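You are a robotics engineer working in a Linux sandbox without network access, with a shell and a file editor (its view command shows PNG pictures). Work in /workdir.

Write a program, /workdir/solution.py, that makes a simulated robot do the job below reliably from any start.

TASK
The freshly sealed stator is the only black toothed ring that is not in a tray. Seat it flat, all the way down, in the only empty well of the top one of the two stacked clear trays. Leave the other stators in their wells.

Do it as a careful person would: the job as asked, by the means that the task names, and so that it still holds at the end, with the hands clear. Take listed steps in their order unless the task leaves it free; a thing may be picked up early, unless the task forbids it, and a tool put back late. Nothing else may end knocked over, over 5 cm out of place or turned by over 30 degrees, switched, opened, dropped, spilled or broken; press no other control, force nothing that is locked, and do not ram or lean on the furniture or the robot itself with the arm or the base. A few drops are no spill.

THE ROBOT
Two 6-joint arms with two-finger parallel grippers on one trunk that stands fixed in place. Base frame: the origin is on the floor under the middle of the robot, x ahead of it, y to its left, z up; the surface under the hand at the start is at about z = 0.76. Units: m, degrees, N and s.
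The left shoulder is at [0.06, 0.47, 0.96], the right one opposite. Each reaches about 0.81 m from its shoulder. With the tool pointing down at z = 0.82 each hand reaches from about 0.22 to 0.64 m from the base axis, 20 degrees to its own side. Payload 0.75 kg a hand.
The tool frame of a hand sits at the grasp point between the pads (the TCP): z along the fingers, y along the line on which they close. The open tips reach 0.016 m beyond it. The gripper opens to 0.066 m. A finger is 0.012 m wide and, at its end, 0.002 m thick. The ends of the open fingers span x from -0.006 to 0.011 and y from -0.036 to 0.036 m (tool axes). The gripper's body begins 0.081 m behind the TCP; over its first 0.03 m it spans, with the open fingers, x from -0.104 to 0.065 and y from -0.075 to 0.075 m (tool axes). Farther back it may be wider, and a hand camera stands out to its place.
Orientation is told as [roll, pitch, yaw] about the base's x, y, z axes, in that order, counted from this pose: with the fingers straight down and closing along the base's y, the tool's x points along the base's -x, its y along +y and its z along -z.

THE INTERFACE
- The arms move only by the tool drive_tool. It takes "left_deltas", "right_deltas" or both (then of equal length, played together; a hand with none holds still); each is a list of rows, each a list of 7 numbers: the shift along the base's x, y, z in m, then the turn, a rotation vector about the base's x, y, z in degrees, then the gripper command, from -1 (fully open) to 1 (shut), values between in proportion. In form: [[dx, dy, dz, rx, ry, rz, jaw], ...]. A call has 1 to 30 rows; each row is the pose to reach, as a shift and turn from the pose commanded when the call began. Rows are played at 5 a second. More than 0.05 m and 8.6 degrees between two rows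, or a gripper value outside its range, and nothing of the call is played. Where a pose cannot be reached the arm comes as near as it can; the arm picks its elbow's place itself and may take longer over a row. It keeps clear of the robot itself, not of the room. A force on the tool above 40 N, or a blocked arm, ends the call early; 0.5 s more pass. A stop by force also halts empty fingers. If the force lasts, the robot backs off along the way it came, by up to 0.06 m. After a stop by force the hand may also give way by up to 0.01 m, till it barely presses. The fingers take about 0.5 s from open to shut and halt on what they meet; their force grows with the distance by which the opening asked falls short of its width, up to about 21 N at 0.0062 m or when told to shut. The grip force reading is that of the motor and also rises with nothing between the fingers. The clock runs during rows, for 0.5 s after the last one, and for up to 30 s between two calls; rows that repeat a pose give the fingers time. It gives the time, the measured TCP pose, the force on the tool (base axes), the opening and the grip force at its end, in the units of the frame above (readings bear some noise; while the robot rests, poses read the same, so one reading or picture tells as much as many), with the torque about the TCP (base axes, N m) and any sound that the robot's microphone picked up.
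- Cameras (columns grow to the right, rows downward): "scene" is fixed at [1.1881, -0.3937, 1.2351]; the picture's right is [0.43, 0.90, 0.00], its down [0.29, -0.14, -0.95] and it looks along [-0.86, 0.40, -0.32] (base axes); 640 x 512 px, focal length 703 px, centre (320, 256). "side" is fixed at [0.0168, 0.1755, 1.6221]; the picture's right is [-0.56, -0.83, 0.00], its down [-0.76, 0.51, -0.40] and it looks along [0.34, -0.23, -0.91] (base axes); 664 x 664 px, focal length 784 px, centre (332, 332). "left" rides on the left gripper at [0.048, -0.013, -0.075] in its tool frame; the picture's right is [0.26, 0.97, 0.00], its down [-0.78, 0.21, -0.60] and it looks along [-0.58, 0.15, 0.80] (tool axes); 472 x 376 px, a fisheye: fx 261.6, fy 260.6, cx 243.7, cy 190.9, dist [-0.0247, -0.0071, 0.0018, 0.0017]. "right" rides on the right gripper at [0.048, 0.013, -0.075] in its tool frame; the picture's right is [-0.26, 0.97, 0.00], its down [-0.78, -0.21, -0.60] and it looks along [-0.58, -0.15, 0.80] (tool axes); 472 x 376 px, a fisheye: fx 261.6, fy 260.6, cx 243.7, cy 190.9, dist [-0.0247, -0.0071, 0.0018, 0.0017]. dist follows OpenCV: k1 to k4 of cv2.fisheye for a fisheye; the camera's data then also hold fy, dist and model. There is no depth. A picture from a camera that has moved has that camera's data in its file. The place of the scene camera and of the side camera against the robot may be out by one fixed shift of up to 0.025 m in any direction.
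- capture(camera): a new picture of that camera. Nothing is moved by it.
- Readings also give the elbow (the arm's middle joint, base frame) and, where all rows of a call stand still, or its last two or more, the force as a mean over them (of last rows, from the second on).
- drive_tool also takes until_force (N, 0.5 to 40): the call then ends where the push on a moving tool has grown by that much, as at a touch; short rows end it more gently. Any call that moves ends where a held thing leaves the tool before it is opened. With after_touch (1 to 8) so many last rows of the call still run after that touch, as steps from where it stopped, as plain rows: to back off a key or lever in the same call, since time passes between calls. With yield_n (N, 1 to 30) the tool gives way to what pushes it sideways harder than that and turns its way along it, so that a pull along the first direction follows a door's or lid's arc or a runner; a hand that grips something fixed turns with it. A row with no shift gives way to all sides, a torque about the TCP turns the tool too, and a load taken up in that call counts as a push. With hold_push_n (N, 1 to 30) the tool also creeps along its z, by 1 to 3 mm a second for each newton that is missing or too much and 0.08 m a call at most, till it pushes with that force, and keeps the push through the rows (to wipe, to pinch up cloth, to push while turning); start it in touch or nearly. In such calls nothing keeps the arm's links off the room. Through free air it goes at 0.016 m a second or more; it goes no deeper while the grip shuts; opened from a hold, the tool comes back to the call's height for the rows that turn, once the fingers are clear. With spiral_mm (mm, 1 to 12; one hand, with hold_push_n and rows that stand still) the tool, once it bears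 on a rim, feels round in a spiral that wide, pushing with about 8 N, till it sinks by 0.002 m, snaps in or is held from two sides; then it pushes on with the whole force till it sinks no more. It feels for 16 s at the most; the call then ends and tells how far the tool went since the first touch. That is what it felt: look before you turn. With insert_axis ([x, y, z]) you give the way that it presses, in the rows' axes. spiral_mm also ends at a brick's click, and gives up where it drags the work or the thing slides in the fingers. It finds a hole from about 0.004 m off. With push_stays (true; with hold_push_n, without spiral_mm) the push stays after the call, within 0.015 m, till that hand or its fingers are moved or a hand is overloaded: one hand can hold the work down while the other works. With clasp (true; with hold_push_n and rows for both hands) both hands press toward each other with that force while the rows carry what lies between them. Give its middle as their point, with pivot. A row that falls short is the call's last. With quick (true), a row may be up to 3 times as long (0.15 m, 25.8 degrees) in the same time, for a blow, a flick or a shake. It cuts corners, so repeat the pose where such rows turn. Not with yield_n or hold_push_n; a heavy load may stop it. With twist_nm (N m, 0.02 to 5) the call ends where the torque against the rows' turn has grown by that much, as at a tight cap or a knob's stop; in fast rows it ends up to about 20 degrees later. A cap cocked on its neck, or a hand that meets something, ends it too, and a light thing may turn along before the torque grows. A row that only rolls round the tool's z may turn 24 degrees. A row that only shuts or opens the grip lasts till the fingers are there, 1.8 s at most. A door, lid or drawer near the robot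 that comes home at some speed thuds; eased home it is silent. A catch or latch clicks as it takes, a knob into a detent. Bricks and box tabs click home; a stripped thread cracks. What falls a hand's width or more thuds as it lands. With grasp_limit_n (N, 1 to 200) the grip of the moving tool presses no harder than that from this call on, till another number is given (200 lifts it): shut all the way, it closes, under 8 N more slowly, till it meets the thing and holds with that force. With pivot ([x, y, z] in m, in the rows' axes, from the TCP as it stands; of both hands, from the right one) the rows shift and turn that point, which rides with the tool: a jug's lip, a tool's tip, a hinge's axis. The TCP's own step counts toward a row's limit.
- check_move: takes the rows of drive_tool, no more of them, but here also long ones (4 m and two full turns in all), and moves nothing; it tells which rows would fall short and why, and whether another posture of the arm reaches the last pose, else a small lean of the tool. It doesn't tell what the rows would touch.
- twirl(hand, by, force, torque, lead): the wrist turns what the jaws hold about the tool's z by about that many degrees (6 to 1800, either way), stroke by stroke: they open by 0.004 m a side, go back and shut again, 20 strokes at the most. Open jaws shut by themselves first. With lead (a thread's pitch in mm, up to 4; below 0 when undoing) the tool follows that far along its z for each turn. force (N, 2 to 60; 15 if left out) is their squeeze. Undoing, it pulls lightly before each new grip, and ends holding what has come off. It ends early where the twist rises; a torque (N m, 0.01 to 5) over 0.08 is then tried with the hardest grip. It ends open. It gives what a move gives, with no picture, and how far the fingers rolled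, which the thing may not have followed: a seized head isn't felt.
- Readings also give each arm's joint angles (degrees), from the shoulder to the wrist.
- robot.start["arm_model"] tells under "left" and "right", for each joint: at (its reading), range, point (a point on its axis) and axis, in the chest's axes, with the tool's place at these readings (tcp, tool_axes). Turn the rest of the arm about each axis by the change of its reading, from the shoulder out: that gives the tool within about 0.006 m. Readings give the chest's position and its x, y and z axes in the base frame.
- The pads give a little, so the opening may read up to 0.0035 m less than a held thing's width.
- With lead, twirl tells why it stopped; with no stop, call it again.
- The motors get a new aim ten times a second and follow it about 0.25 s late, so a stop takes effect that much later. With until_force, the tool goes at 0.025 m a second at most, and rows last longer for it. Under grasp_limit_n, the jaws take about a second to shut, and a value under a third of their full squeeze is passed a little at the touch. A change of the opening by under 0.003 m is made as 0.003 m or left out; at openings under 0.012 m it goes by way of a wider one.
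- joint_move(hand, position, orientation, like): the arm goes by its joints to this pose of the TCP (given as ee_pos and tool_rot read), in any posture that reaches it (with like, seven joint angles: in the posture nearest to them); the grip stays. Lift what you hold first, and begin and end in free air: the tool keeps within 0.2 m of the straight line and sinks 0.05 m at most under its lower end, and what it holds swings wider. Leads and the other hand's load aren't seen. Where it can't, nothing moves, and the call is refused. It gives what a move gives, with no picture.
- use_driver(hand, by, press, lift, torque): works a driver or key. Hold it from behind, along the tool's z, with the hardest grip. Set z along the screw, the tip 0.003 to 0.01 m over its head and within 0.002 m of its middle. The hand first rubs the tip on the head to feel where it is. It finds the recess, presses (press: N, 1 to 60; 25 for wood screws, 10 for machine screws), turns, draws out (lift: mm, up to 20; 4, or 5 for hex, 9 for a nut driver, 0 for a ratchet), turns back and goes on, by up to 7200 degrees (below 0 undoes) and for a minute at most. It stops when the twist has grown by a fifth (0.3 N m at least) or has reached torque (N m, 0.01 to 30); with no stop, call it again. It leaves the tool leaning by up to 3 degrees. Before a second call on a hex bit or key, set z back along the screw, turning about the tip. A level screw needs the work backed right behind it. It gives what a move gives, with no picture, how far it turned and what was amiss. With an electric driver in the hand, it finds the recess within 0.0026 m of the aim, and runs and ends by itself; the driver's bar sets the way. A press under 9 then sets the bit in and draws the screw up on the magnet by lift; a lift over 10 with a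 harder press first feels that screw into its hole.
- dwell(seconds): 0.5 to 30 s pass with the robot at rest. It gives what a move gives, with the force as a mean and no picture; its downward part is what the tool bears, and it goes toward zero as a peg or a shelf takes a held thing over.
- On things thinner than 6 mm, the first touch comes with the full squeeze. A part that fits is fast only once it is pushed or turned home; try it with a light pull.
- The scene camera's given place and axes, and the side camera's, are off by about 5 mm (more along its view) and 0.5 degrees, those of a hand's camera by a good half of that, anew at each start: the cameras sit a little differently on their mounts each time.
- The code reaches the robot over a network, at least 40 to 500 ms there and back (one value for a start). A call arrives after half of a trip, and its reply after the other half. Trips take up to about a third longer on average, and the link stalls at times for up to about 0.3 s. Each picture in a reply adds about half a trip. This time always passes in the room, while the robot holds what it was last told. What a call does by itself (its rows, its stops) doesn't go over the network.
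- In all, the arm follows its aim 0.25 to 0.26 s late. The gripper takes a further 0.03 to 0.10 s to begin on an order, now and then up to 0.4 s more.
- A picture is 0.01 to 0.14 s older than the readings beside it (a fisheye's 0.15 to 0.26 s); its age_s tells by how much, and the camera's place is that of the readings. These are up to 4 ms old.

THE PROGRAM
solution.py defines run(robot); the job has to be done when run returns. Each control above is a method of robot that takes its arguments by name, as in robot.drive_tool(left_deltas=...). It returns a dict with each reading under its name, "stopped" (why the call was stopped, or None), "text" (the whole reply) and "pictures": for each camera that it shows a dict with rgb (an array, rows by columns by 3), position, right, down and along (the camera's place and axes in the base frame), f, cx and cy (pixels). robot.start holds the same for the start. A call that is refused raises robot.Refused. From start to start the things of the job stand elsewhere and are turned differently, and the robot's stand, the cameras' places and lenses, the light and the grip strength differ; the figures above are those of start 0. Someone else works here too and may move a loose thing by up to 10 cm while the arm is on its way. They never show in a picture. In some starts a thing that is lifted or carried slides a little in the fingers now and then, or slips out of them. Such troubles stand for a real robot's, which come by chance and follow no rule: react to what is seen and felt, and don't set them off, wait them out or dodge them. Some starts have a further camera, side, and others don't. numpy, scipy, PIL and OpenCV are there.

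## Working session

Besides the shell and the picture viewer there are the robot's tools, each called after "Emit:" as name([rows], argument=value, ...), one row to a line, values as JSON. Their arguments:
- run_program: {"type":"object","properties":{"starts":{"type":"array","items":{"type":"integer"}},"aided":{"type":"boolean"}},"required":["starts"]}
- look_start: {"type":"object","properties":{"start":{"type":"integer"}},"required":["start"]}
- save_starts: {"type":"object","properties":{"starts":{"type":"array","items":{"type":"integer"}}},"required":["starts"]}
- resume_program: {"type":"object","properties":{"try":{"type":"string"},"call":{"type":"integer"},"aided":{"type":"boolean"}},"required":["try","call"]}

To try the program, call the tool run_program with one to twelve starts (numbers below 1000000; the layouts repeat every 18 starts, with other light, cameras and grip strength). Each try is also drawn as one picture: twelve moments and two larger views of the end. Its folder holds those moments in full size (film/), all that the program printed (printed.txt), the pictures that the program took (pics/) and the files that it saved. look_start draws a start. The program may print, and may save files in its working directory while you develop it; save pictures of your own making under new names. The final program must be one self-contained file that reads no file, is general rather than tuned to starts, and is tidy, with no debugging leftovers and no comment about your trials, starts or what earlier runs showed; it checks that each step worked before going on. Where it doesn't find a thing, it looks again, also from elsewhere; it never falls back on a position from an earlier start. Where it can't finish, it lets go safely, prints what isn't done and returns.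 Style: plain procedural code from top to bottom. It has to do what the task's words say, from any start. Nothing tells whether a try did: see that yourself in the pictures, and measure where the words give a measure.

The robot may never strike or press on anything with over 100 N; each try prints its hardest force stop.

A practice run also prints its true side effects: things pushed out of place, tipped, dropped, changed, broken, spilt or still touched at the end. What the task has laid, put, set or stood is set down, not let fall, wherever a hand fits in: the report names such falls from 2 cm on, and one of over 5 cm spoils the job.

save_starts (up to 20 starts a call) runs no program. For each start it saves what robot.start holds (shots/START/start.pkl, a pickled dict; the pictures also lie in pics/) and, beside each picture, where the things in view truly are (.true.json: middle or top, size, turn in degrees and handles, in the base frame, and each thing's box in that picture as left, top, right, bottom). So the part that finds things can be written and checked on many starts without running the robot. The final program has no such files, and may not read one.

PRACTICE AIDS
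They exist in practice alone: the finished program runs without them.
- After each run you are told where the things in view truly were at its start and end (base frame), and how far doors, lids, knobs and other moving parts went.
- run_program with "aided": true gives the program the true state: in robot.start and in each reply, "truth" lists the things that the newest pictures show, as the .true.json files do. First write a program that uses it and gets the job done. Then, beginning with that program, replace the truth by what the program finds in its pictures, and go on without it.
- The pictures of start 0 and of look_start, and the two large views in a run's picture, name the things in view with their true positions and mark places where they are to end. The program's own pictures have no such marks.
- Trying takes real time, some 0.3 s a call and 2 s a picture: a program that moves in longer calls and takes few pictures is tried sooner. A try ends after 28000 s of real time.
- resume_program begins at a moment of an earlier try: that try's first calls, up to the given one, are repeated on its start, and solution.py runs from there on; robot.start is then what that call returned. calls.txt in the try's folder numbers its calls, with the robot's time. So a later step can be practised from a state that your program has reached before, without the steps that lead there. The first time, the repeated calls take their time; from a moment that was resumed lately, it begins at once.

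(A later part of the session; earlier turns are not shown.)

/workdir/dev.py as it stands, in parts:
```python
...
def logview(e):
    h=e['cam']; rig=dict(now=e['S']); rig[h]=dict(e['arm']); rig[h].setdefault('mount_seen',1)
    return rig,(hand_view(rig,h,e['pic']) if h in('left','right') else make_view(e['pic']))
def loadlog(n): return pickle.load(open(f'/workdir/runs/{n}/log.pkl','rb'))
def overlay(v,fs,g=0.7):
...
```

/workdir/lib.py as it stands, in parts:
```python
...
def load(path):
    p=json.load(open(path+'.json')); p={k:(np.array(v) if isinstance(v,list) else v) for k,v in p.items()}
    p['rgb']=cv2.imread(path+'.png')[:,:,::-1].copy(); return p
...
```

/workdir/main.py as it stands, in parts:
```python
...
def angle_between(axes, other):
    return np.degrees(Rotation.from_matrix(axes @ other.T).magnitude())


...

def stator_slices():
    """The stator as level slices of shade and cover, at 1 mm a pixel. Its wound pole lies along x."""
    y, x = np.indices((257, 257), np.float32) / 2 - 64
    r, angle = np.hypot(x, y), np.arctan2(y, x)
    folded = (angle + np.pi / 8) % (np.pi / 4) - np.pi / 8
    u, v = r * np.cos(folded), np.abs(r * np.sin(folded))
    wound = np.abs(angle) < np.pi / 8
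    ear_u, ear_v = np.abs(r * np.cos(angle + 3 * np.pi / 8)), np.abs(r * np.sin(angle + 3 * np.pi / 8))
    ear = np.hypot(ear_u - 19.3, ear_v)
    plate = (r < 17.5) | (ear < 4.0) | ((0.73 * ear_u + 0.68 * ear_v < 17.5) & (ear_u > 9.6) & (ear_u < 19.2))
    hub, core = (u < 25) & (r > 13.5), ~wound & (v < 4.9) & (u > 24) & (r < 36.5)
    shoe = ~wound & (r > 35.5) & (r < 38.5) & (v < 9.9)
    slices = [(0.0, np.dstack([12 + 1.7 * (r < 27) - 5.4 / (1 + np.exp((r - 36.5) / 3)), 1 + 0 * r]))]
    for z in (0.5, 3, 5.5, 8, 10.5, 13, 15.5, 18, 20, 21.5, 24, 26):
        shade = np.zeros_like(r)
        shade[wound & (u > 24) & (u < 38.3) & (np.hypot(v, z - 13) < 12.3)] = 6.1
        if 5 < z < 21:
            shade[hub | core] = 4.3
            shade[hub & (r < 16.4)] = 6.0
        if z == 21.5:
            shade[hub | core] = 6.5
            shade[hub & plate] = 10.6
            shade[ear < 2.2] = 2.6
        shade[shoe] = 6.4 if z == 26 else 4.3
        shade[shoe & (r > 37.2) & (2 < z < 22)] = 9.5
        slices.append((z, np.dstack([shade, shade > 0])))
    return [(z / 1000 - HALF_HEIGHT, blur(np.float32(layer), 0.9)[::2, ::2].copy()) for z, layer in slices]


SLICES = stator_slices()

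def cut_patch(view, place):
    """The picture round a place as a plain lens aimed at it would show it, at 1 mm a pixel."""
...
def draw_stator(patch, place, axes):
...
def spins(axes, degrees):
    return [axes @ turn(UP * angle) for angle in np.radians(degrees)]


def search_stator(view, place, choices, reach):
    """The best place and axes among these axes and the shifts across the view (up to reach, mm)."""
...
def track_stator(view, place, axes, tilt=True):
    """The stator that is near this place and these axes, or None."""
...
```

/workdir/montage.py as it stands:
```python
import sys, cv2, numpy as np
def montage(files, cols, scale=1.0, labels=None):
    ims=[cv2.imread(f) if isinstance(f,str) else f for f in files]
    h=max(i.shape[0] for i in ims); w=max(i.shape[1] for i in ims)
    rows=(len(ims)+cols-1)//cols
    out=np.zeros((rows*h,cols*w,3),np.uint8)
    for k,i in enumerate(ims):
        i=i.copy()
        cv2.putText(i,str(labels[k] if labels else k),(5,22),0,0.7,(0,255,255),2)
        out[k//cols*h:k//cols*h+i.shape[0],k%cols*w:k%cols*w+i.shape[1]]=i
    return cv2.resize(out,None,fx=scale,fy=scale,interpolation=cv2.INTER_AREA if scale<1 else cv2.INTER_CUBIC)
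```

```bash
cd /workdir; grep -n "" runs/014_start10/trace.txt | sed -n '/underside -> True/,$p' | sed -n 14,110p | cut -c1-230
```

```text
84:      t80 left to [0.4329 0.1146 0.879 ] rot [1.0, 1.4, -19.5] err [-1.7  2.6 21.7] [-0.7  0.5 -0.2] F [-2.3, 1.9, 0.9] reach 0.534 stop
85:  held_stator -> None held([  3.2 -26.2   9.1] n[1.6 0.2]) at [0.4227 0.0886 0.8479] gap 0.0
86:  turn_over -> [left, None] 
87:      t82 left to [0.4346 0.112  0.885 ] rot [1.1, 1.6, -19.5] err [-0.6  0.7  4. ] [-0.2 -0.2  0. ] F [-0.7, 0.4, -8.0] reach 0.539 
88:      t84 left to [0.32 0.14 1.04] rot [1.3, -0.8, 0.1] err [-3.6  3.2 -6.4] [-1.3  0.8 -0.1] F [1.9, 0.9, -7.7] reach 0.505 
89:      t89 left to [0.27 0.3  1.  ] rot [-1.2, -0.8, 0.1] err [  0.7  -0.5 -10.8] [ 1.2  0.8 -0.1] F [8.3, -9.2, 3.8] reach 0.361 
90:      t92 right to [ 0.326  -0.1128  1.0197] rot [-2.2, -1.3, 0.0] err [-0.9 -2.4 15.1] [ 2.  -0.4 -0. ] F [-10.6, -16.0, -7.5] reach 0.515 
91:      t93 right to [ 0.326  -0.1128  1.0197] rot [0.1, -1.6, -0.1] err [-0.   0.2 -1.4] [-0.3 -0.1  0.1] F [11.4, 16.9, 6.1] reach 0.515 
92:    #15 look right overlook TRUTH [0.413, 0.097, 0.773] yaw 4.0 tilt 180
93:  read_tray -> tray([ 0.3966 -0.0926  0.7988] steps [[0.0112, -0.118], [0.1086, 0.0092]] cells 12 n[-0.2  0.4]) 
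94:  overlook -> view 
95:  sealed_in -> fit([0.3906 0.1115 0.7716] n[-0.9 -4.2] yaw 100 s0.76 c1.00) 
96:  find_sealed -> fit([0.3906 0.1115 0.7716] n[-0.9 -4.2] yaw 100 s0.76 c1.00) 
97:  is_seated -> False off [ -5.  202.4 -27.1]
98:  plan_grip -> None 
99:  plan_grip -> grip([ 15.6 -19.8  11.5] lean 0) 
100:  choose_hand -> [left, 0.548] 
101:      t102 right to [ 0.27 -0.3   1.  ] rot [0.4, -2.7, 0.1] err [ -1.8   1.2 -11.9] [-1.   0.7 -0.1] F [8.3, 8.7, 4.7] reach 0.361 
102:  plan_grip -> grip([ 15.6 -19.8  11.5] lean 0) 
103:      t105 left to [0.4063 0.125  0.8945] rot [4.1, 3.3, -35.3] err [ 2.9 -0.4 13.5] [-1.1 -1.3  0.5] F [-12.9, 14.7, -2.0] reach 0.515 
104:      t106 left to [0.4063 0.125  0.8945] rot [4.2, 1.6, -34.3] err [-1.6 -1.4  0.9] [-0.2  0.2 -0.5] F [-0.8, 0.1, -6.9] reach 0.515 
105:    #16 look left pick_up TRUTH [0.413, 0.097, 0.773] yaw 4.0 tilt 180
106:  sealed_in -> fit([0.4148 0.1091 0.7703] n[-1.5 -4.1] yaw 6 s0.81 c0.98) 
107:  plan_grip -> grip([19.8 15.6 11.5] lean 0) 
108:      t110 left to [0.4312 0.1218 0.8383] rot [3.7, 1.4, -39.1] err [ 2.9 -1.9  2.8] [ 0.3 -0.2  0.1] F [-11.5, 10.8, 3.0] reach 0.521 
109:      t112 left to [0.4312 0.1218 0.8383] rot [3.9, 1.8, -39.0] err [1.3 0.3 1. ] [-0.1 -0.4  0. ] F [-13.6, 14.3, -0.1] reach 0.521 
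110:    #17 look left pinch TRUTH [0.413, 0.097, 0.773] yaw 4.0 tilt 180
111:     track fit([0.4161 0.1066 0.7717] n[-1.1 -5.6] yaw 6 s0.78 c0.87)
112:  shows_underside -> True 
113:      t114 left to [0.4333 0.1202 0.8131] rot [5.4, 2.4, -38.9] err [ 0.4  0.9 -0.4] [-0.1  0.4  0.2] F [-12.3, 12.6, 2.8] reach 0.525 
114:    #18 look left pinch TRUTH [0.413, 0.097, 0.773] yaw 4.0 tilt 180
115:     track fit([0.4173 0.1053 0.7712] n[-1.1 -5.6] yaw 7 s0.75 c0.83)
116:      t116 left to [0.4349 0.1218 0.7848] rot [5.1, 2.6, -37.7] err [ 0.1 -2.1 -3.8] [-0.  -0.  -0.5] F [3.3, -6.1, 12.7] reach 0.523 
117:    #19 look left pinch TRUTH [0.413, 0.097, 0.773] yaw 4.0 tilt 180
118:     track fit([0.418  0.1049 0.7711] n[-1.1 -7.5] yaw 7 s0.72 c0.75)
119:      t117 left to [0.4354 0.1212 0.7852] rot [6.4, 3.9, -37.6] err [-0.1  0.4  3.3] [ 0.1 -0.3  0.1] F [-12.6, 14.6, 1.1] reach 0.528 
120:    #20 look left pinch TRUTH [0.413, 0.097, 0.773] yaw 4.0 tilt 180
121:     track fit([0.4183 0.1045 0.7709] n[-1.9 -6.5] yaw 7 s0.69 c0.74)
122:    #21 look left held_stator TRUTH [0.413, 0.095, 0.773] yaw 4.0 tilt 179
123:     track fit([0.4178 0.1025 0.7714] n[-1.6 -5.7] yaw 8 s0.69 c0.68)
124:  held_stator -> view held([  2.6 -26.4   8.3] n[2.  1.1]) at [0.4178 0.1025 0.7714] gap 0.0273
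125:  pinch -> held([  2.6 -26.4   8.3] n[2.  1.1]) 
126:  pick_up -> held([  2.6 -26.4   8.3] n[2.  1.1]) 
127:      t122 left to [0.4362 0.1214 0.8787] rot [1.0, 2.2, -38.0] err [-0.9  0.1  5.8] [-0.  -0.2  0.1] F [4.0, -3.9, -9.4] reach 0.533 
128:    #22 look left held_stator TRUTH [0.415, 0.097, 0.867] yaw 4.0 tilt 175
129:     track fit([0.4186 0.1026 0.8649] n[1.1 4.4] yaw 7 s0.69 c0.68)
130:  held_stator -> view held([  2.8 -26.2   7.6] n[4.  5.1]) at [0.4186 0.1026 0.8649] gap 0.0273
131:      t126 left to [0.2834 0.0954 0.9597] rot [7.7, 2.3, -0.1] err [-1.8  1.6 -5.6] [-2.5  1.7  0.4] F [9.1, -14.1, -2.3] reach 0.500 
132:    #23 look left held_stator TRUTH [0.275, 0.061, 0.957] yaw 42.0 tilt 179
133:     track fit([0.2818 0.0693 0.9541] n[-0.5 -2.3] yaw 44 s0.67 c0.68)
134:  held_stator -> view held([  2.9 -25.8   8. ] n[2.8 5.4]) at [0.2818 0.0693 0.9541] gap 0.0269
135:      t131 left to [0.2834 0.0802 0.925 ] rot [-84.5, 1.7, -2.8] err [ 1.1 -1.4 -0.7] [-0.2 -1.6 -0. ] F [2.6, -2.8, 4.3] reach 0.302 
136:    #24 look left held_stator TRUTH [0.271, 0.072, 0.944] yaw 0.0 tilt 92
137:     track fit([0.2808 0.0703 0.9509] n[-0.3 89.3] yaw -0 s0.54 c0.67)
138:  held_stator -> view held([  1.7 -26.1   8.9] n[3.  6.3]) at [0.2808 0.0703 0.9509] gap 0.0269
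139:      t136 right to [ 0.2848 -0.0609  0.9774] rot [88.0, 1.7, -1.9] err [-0.3 -2.6 10.1] [ 0.7 -2.8  2.1] F [-7.0, -8.8, 5.7] reach 0.308 
140:      t137 right to [ 0.2848 -0.0609  0.9774] rot [89.3, -1.4, 0.3] err [-0.5  0.1 -3.9] [-0.6  0.3 -0.1] F [-0.2, 0.9, -8.5] reach 0.308 
141:      t141 right to [0.2845 0.0041 0.9767] rot [87.8, -0.5, 0.2] err [0.6 0.3 9.6] [ 0.9 -0.6 -0. ] F [-7.1, -11.0, 3.3] reach 0.356 
142:      t142 right to [0.2845 0.0041 0.9767] rot [88.9, -1.3, 0.2] err [-0.2 -0.4 -2.3] [-0.2  0.2  0. ] F [-2.1, -0.8, -7.1] reach 0.356 
143:    #25 look right pinch TRUTH [0.27, 0.073, 0.942] yaw 0.0 tilt 92
144:     track None
145:  pinch -> None 
146:      t145 right to [ 0.2851 -0.0855  0.9798] rot [89.3, -1.6, 0.2] err [ 0.7  0.1 -6.8] [-0.4  0.3  0. ] F [7.8, 9.4, -7.9] reach 0.293 
147:      t149 right to [ 0.27 -0.3   1.  ] rot [0.0, 1.1, 2.3] err [-1.  -1.6 -3.6] [-0.6 -3.1 -2.3] F [-8.0, -6.2, -5.7] reach 0.361 
148:      t155 left to [0.2822 0.095  0.9616] rot [5.3, 3.0, -1.3] err [-2.   3.3 -4.1] [1.  0.  1.4] F [-8.6, 15.6, -7.1] reach 0.502 
149:    #26 look left held_stator TRUTH [0.274, 0.059, 0.958] yaw 41.0 tilt 177
150:     track fit([0.2804 0.067  0.9555] n[1.  0.2] yaw 44 s0.64 c0.68)
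151:  held_stator -> view held([  2.7 -25.6   8. ] n[2.  5.5]) at [0.2804 0.067  0.9555] gap 0.0269
152:  turn_over -> [left, held([  2.7 -25.6   8. ] n[2.  5.5])] 
153:  spot_beside -> [0.2734 0.0442 0.773 ] 
154:      t157 left to [0.284  0.0917 0.9958] rot [5.5, 2.2, -1.3] err [-0.7  0.8 -0.2] [-0.  -0.2  0. ] F [0.1, -1.0, -11.0] reach 0.516 
155:    #27 look left held_stator TRUTH [0.275, 0.058, 0.988] yaw 41.0 tilt 177
156:     track fit([0.2809 0.066  0.9858] n[ 0.2 -0.3] yaw 44 s0.64 c0.68)
157:  held_stator -> view held([  2.8 -25.8   7.9] n[2.  5.2]) at [0.2809 0.066  0.9858] gap 0.0269
158:      t161 left to [0.2771 0.0692 0.8231] rot [5.0, 2.0, -0.9] err [ 6.  -9.7  0.5] [ 0.2 -0.  -0.4] F [2.5, -3.1, 2.9] reach 0.479 
159:      t162 left to [0.2771 0.0692 0.8231] rot [5.4, 1.9, -1.5] err [-1.6 -1.1 -0. ] [-0.2  0.1  0.2] F [-7.3, 13.7, -0.5] reach 0.479 
160:    #28 look left held_stator TRUTH [0.268, 0.036, 0.816] yaw 41.0 tilt 177
161:     track fit([0.2751 0.0453 0.8125] n[-0.1 -0.1] yaw 43 s0.71 c0.68)
162:  held_stator -> view held([  2.6 -26.    8.2] n[2.  5.3]) at [0.2751 0.0453 0.8125] gap 0.0269
163:      t164 left to [0.277  0.0693 0.7955] rot [5.2, 1.8, -1.1] err [2.1 0.2 0.7] [ 0.1  0.2 -0.2] F [2.0, -3.3, 3.0] reach 0.476 
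164:      t166 left to [0.277  0.0693 0.7785] rot [4.9, 1.9, -1.7] err [-2.2  1.7 -3.7] [0.4 0.1 0.4] F [-7.4, 12.1, 4.3] reach 0.475 
165:  lower -> None 
166:      t171 left to [0.2822 0.0653 0.8273] rot [4.7, 1.9, -1.8] err [-0.7  0.7 -2.8] [-0.2 -0.1  0. ] F [-1.3, 0.9, -8.9] reach 0.483 
167:      t173 left to [0.2829 0.0646 0.885 ] rot [4.7, 2.0, -1.8] err [-1.   2.7  0. ] [-0.  -0.1  0. ] F [0.0, 0.2, -8.4] reach 0.496 
168:      t175 left to [0.32 0.14 1.04] rot [-0.4, 0.1, 0.0] err [-2.5  6.2 -4.1] [ 0.4 -0.1 -0. ] F [-1.1, -1.2, -7.3] reach 0.505 
169:      t180 left to [0.27 0.3  1.  ] rot [-0.6, -0.6, -0.3] err [ 0.5 -4.  -7.8] [0.6 0.6 0.3] F [8.0, -7.5, 4.3] reach 0.361 
170:      t183 right to [ 0.3257 -0.1109  1.0187] rot [-0.7, -1.8, 0.1] err [-0.1  1.9  3.8] [ 0.1 -0.2 -0.1] F [-10.1, -15.7, -7.7] reach 0.516 
171:    #29 look right overlook TRUTH [0.271, 0.031, 0.773] yaw 42.0 tilt 180
172:  read_tray -> tray([ 0.3951 -0.091   0.7995] steps [[0.012, -0.1185], [0.1089, 0.0092]] cells 12 n[ 0.1 -0.4]) 
173:  overlook -> view 
174:  sealed_in -> None 
175:    #30 look left find_sealed TRUTH [0.271, 0.031, 0.773] yaw 42.0 tilt 180
176:  sealed_in -> fit([0.2751 0.043  0.7593] n[0.6 1. ] yaw -46 s0.79 c1.00) 
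177:  find_sealed -> fit([0.2751 0.043  0.7593] n[0.6 1. ] yaw -46 s0.79 c1.00) 
178:  is_seated -> False off [-120.6  135.6  -40.1]
179:  plan_grip -> grip([-18.6 -16.8  11.9] lean 10) 
180:  choose_hand -> [right, 0.548] 
```

```bash
cd /workdir; cat > a11.py <<'E'
from dev import *
import sys
ims=[];labs=[]
for n in sys.argv[1:]:
    L=loadlog(n)
    for i,e in enumerate(L):
        if e['tag']=='pinch' and abs(e['S'][e['cam']+'_tool_rot'][0])>50:
            rig,v=logview(e); ims.append(overlay(v,e['fits'][-1:],0.6)); labs.append('%s %d %s'%(n[4:],i,e['cam']))
cv2.imwrite('tmp/m.png',montage(ims[:12],4,1,labs[:12]))
E
python a11.py 014_start10 014_start0
```

```text
(no output)
```

View /workdir/tmp/m.png

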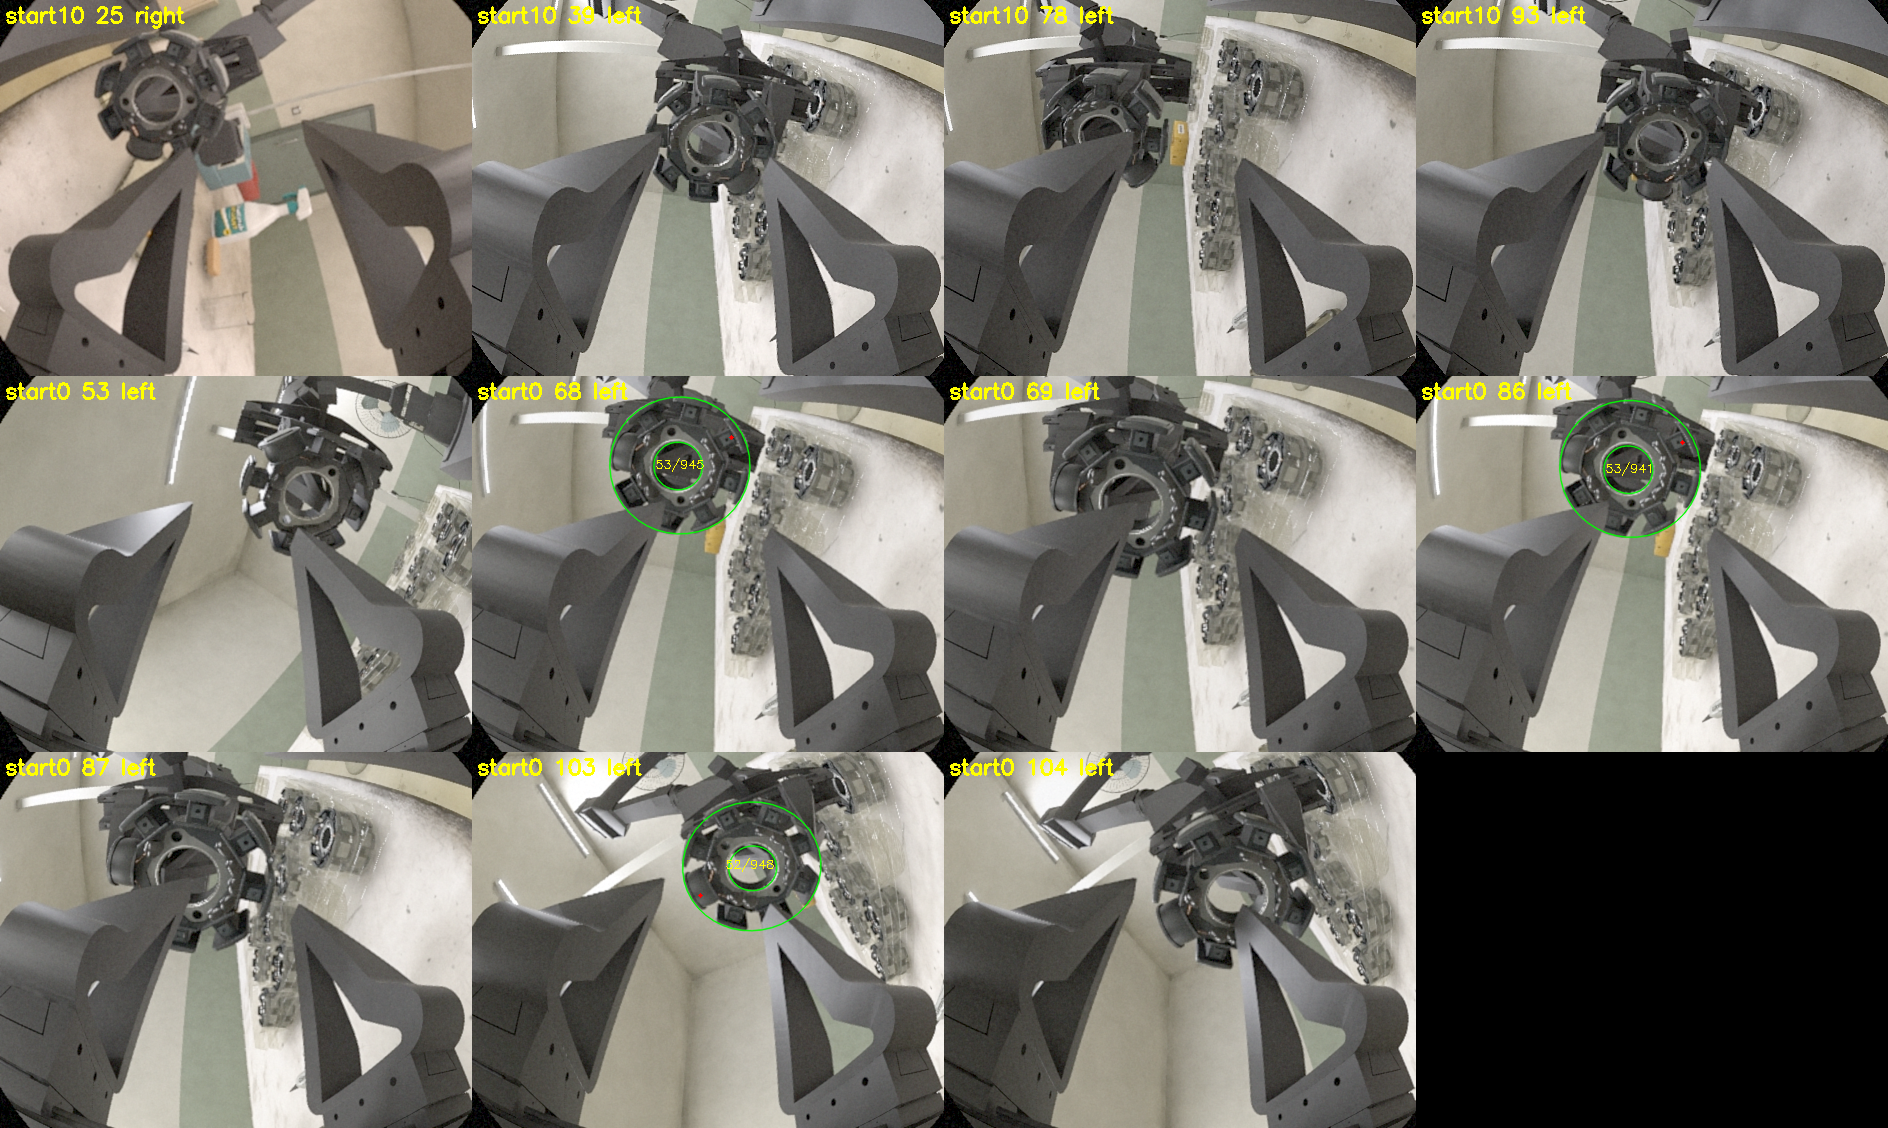

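```bash
cd /workdir; cat > a12.py <<'E'
from dev import *
import re
from far import vec
items=[]
for n in ('014_start10','014_start0'):
    L=loadlog(n)
    for i,e in enumerate(L):
        if e['tag']=='pinch' and abs(e['S'][e['cam']+'_tool_rot'][0])>50:
            g=[x for x in L[:i] if x['tag']=='held_stator'][-1]
            f=g['fits'][-1]
            rig,v=logview(e)
            items.append((n,i,v,f,g))
pickle.dump(items,open('tmp/hand.pkl','wb'))
for n,i,v,f,g in items: print(n,i,f and (f['place'].round(3),round(f['score'],2)))
E
python a12.py; cat > a13.py <<'E'
from dev import *
import dev,sys
items=pickle.load(open('tmp/hand.pkl','rb'))
src=open('main.py').read(); i=src.index('def stator_slices'); j=src.index('SLICES = ')
def variant(bore,plate,bg=12):
    s=src[i:j].replace('12 + 1.7 * (r < 27) - 5.4 / (1 + np.exp((r - 36.5) / 3))','%f + (%f - %f) * (r < 27)'%(bg,bore,bg)).replace('= 10.6','= %f'%plate)
    d=dict(vars(dev)); exec(s,d); return d['stator_slices']()
dev.MATCH=0
base=dev.SLICES
for name,S in [('base',base),('b7p8',variant(7,8,9)),('b6p8bg7',variant(6,8,7)),('b8p8bg8',variant(8,8,8)),('b9p9bg9',variant(9,9,9))]:
    dev.SLICES=S; out=[];ims=[]
    for n,k,v,f,g in items:
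        if not f: continue
        p,a=search_stator(v,f['place'],spins(f['axes']*[1,-1,-1],range(-10,11,10)),30)
        r=track_stator(v,p,a); out.append('%.2f(%s %.0f)'%(r['score'],((r['place']-f['place'])*1000).round(0).astype(int),angle_between(r['axes'],f['axes']*[1,-1,-1]))); ims.append(overlay(v,[r],0.6))
    print(name,' '.join(out)); cv2.imwrite('tmp/h_%s.png'%name,montage(ims,4,1))
E
python a13.py
```

```text
014_start10 25 (array([0.281, 0.07 , 0.951]), np.float32(0.54))
014_start10 39 (array([0.28 , 0.071, 0.95 ]), np.float32(0.6))
014_start10 78 (array([0.28 , 0.069, 0.947]), np.float32(0.66))
014_start10 93 (array([0.28 , 0.07 , 0.949]), np.float32(0.65))
014_start0 53 (array([0.283, 0.075, 0.956]), np.float32(0.63))
014_start0 68 (array([0.278, 0.069, 0.95 ]), np.float32(0.64))
014_start0 69 (array([0.278, 0.069, 0.95 ]), np.float32(0.64))
014_start0 86 (array([0.281, 0.073, 0.946]), np.float32(0.62))
014_start0 87 (array([0.281, 0.073, 0.946]), np.float32(0.62))
014_start0 103 (array([0.28 , 0.069, 0.95 ]), np.float32(0.54))
014_start0 104 (array([0.28 , 0.069, 0.95 ]), np.float32(0.54))
base 0.63([-18   7 -20] 5) 0.19([ -3 -12  19] 6) 0.24([-7 -4 14] 17) 0.22([5 2 8] 20) 0.41([ -5 -16  -8] 12) 0.53([-7 -3 -4] 8) 0.39([-4 -4 -3] 20) 0.54([-7 -3 -4] 7) 0.40([-6 -3 -4] 12) 0.52([-6 -1 -1] 3) 0.47([-7 -1  0] 4)
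b7p8 0.64([-18   8 -20] 6) 0.11([ -7 -27  34] 22) 0.24([-13   4  12] 20) 0.18([-2  2 -2] 8) 0.39([ -4 -15  -9] 17) 0.48([-7 -3 -4] 10) 0.43([-4 -4 -2] 17) 0.50([-7 -3 -4] 10) 0.40([-5 -4 -3] 15) 0.51([-6 -1 -1] 5) 0.46([-6 -2  0] 8)
b6p8bg7 0.57([-19   5 -19] 5) 0.14([-35  19   3] 24) 0.26([-7  0  6] 14) 0.16([-2  3 -3] 2) 0.27([ -6  -5 -10] 10) 0.46([-7 -2 -4] 11) 0.17([ 7 20  1] 11) 0.46([-7 -2 -4] 12) 0.37([-5 -4 -3] 18) 0.39([-6 -1 -1] 7) 0.23([-9  7 -1] 17)
b8p8bg8 0.62([-19   7 -20] 6) 0.04([ -6 -27  31] 20) 0.25([-14   5  12] 21) 0.16([-2  1 -3] 7) 0.33([ -4 -15  -9] 18) 0.45([-7 -2 -4] 11) 0.19([ 0 -3  3] 11) 0.47([-7 -3 -4] 11) 0.38([-5 -4 -3] 14) 0.49([-5 -2 -1] 6) 0.44([-6 -2  0] 10)
b9p9bg9 0.64([-18   8 -20] 6) 0.17([ -6 -15  32] 18) 0.26([-13   4  12] 22) 0.16([-2  0 -3] 6) 0.39([ -5 -16  -8] 16) 0.48([-7 -3 -4] 11) 0.25([ 0 -2  3] 8) 0.50([-7 -3 -4] 11) 0.41([-5 -5 -3] 15) 0.52([-5 -2 -1] 6) 0.48([-6 -2  0] 8)
```

```bash
cd /workdir; cat > a14.py <<'E'
from dev import *
items=pickle.load(open('tmp/hand.pkl','rb'))
ims=[]
for n,k,v,f,g in items:
    p=cut_patch(v,f['place']); d=draw_stator(p,f['place'],f['axes']*[1,-1,-1])
    a=np.clip((p['grey']-3)*25,0,255).astype(np.uint8); b=np.clip((d-3)*25,0,255).astype(np.uint8)
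    ims.append(cv2.cvtColor(cv2.resize(np.hstack([a,b]),None,fx=2.8,fy=2.8,interpolation=cv2.INTER_CUBIC),cv2.COLOR_GRAY2BGR))
cv2.imwrite('tmp/m.png',montage(ims,3,1))
E
python a14.py
```

```text
(no output)
```

View /workdir/tmp/m.png

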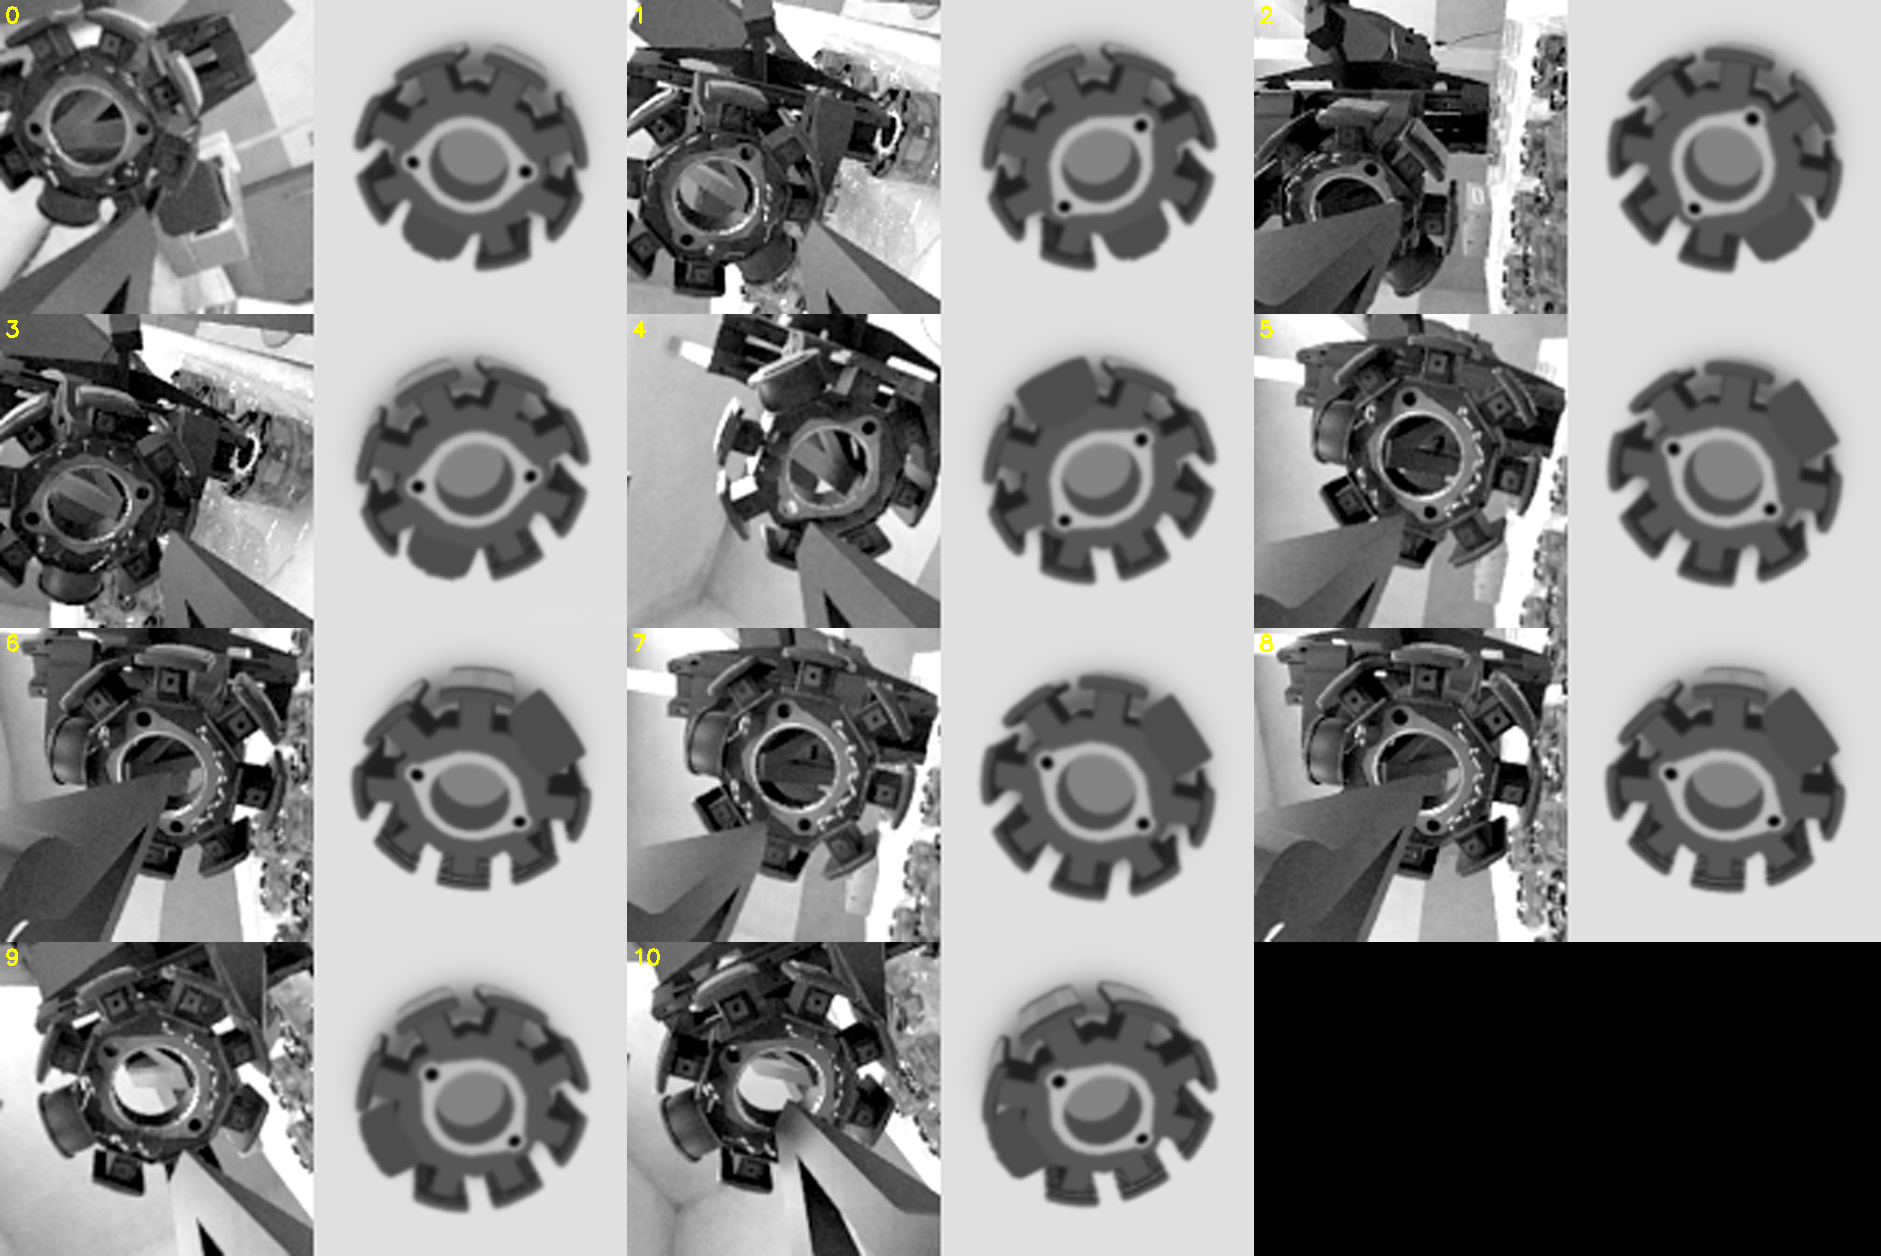

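```bash
cd /workdir; cat > a13.py <<'E'
from dev import *
import dev,sys
items=pickle.load(open('tmp/hand.pkl','rb'))
src=open('main.py').read(); i=src.index('def stator_slices'); j=src.index('SLICES = ')
def variant(bore,plate,bg=12):
    s=src[i:j].replace('12 + 1.7 * (r < 27) - 5.4 / (1 + np.exp((r - 36.5) / 3))','%f + (%f - %f) * (r < 27)'%(bg,bore,bg)).replace('= 10.6','= %f'%plate)
    d=dict(vars(dev)); exec(s,d); return d['stator_slices']()
dev.MATCH=0
base=dev.SLICES
for name,S in [('base',base),('b7p9bg9',variant(7,9,9))]:
    dev.SLICES=S; out=[];ims=[]
    for n,k,v,f,g in items:
        A=f['axes']*[1,-1,-1]; R=[]
        for dx,dy in product((-0.022,0,0.022),repeat=2):
            p,a=search_stator(v,f['place']+A@[dx,dy,0],spins(A,range(0,360,45)),12)
            for _ in range(1):
                r=track_stator(v,p,a,False)
            if r: R.append(r)
        R.sort(key=lambda r:-r['score']); r=R[0]
        other=[x['score'] for x in R if norm(np.cross(x['place']-r['place'],A[:,2]))>0.01]
        r2=track_stator(v,r['place'],r['axes'])
        out.append('%.2f/%.2f/%.2f(%s %.0f)'%(r['score'],r2['score'],max(other+[0]),((r2['place']-f['place'])*1000).round(0).astype(int),np.degrees(np.arccos(r2['axes'][:,2]@A[:,2])))); ims.append(overlay(v,[r2],0.6))
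    print(name,'\n  '.join(out)); cv2.imwrite('tmp/h_%s.png'%name,montage(ims,4,1))
E
time python a13.py
```

```text
base 0.63/0.64/0.26([-18   8 -21] 4)
  0.44/0.50/0.18([ 25 -13  18] 10)
  0.50/0.49/0.23([22 -2 20] 1)
  0.38/0.44/0.22([ 23 -14  18] 10)
  0.35/0.41/0.18([ -5 -15  -8] 11)
  0.51/0.55/0.24([-8 -1 -4] 8)
  0.38/0.46/0.22([-6 -2 -2] 9)
  0.51/0.54/0.26([-8 -3 -4] 7)
  0.39/0.44/0.22([-7 -2 -4] 8)
  0.52/0.52/0.18([-6 -1 -1] 2)
  0.46/0.47/0.25([-7 -1  0] 4)
b7p9bg9 0.65/0.66/0.24([-18   7 -20] 3)
  0.43/0.49/0.20([ 25 -12  19] 10)
  0.54/0.54/0.23([22 -2 20] 1)
  0.41/0.44/0.22([ 22 -11  18] 7)
  0.32/0.41/0.20([ -4 -15  -8] 15)
  0.44/0.50/0.21([-8 -1 -4] 10)
  0.33/0.49/0.29([-5 -4 -3] 15)
  0.44/0.51/0.22([-7 -3 -4] 10)
  0.37/0.50/0.27([-5 -4 -4] 14)
  0.48/0.49/0.29([-6 -1 -1] 7)
  0.43/0.46/0.22([-6 -2  0] 8)
real	0m27.136s
user	0m30.959s
sys	0m0.060s
```

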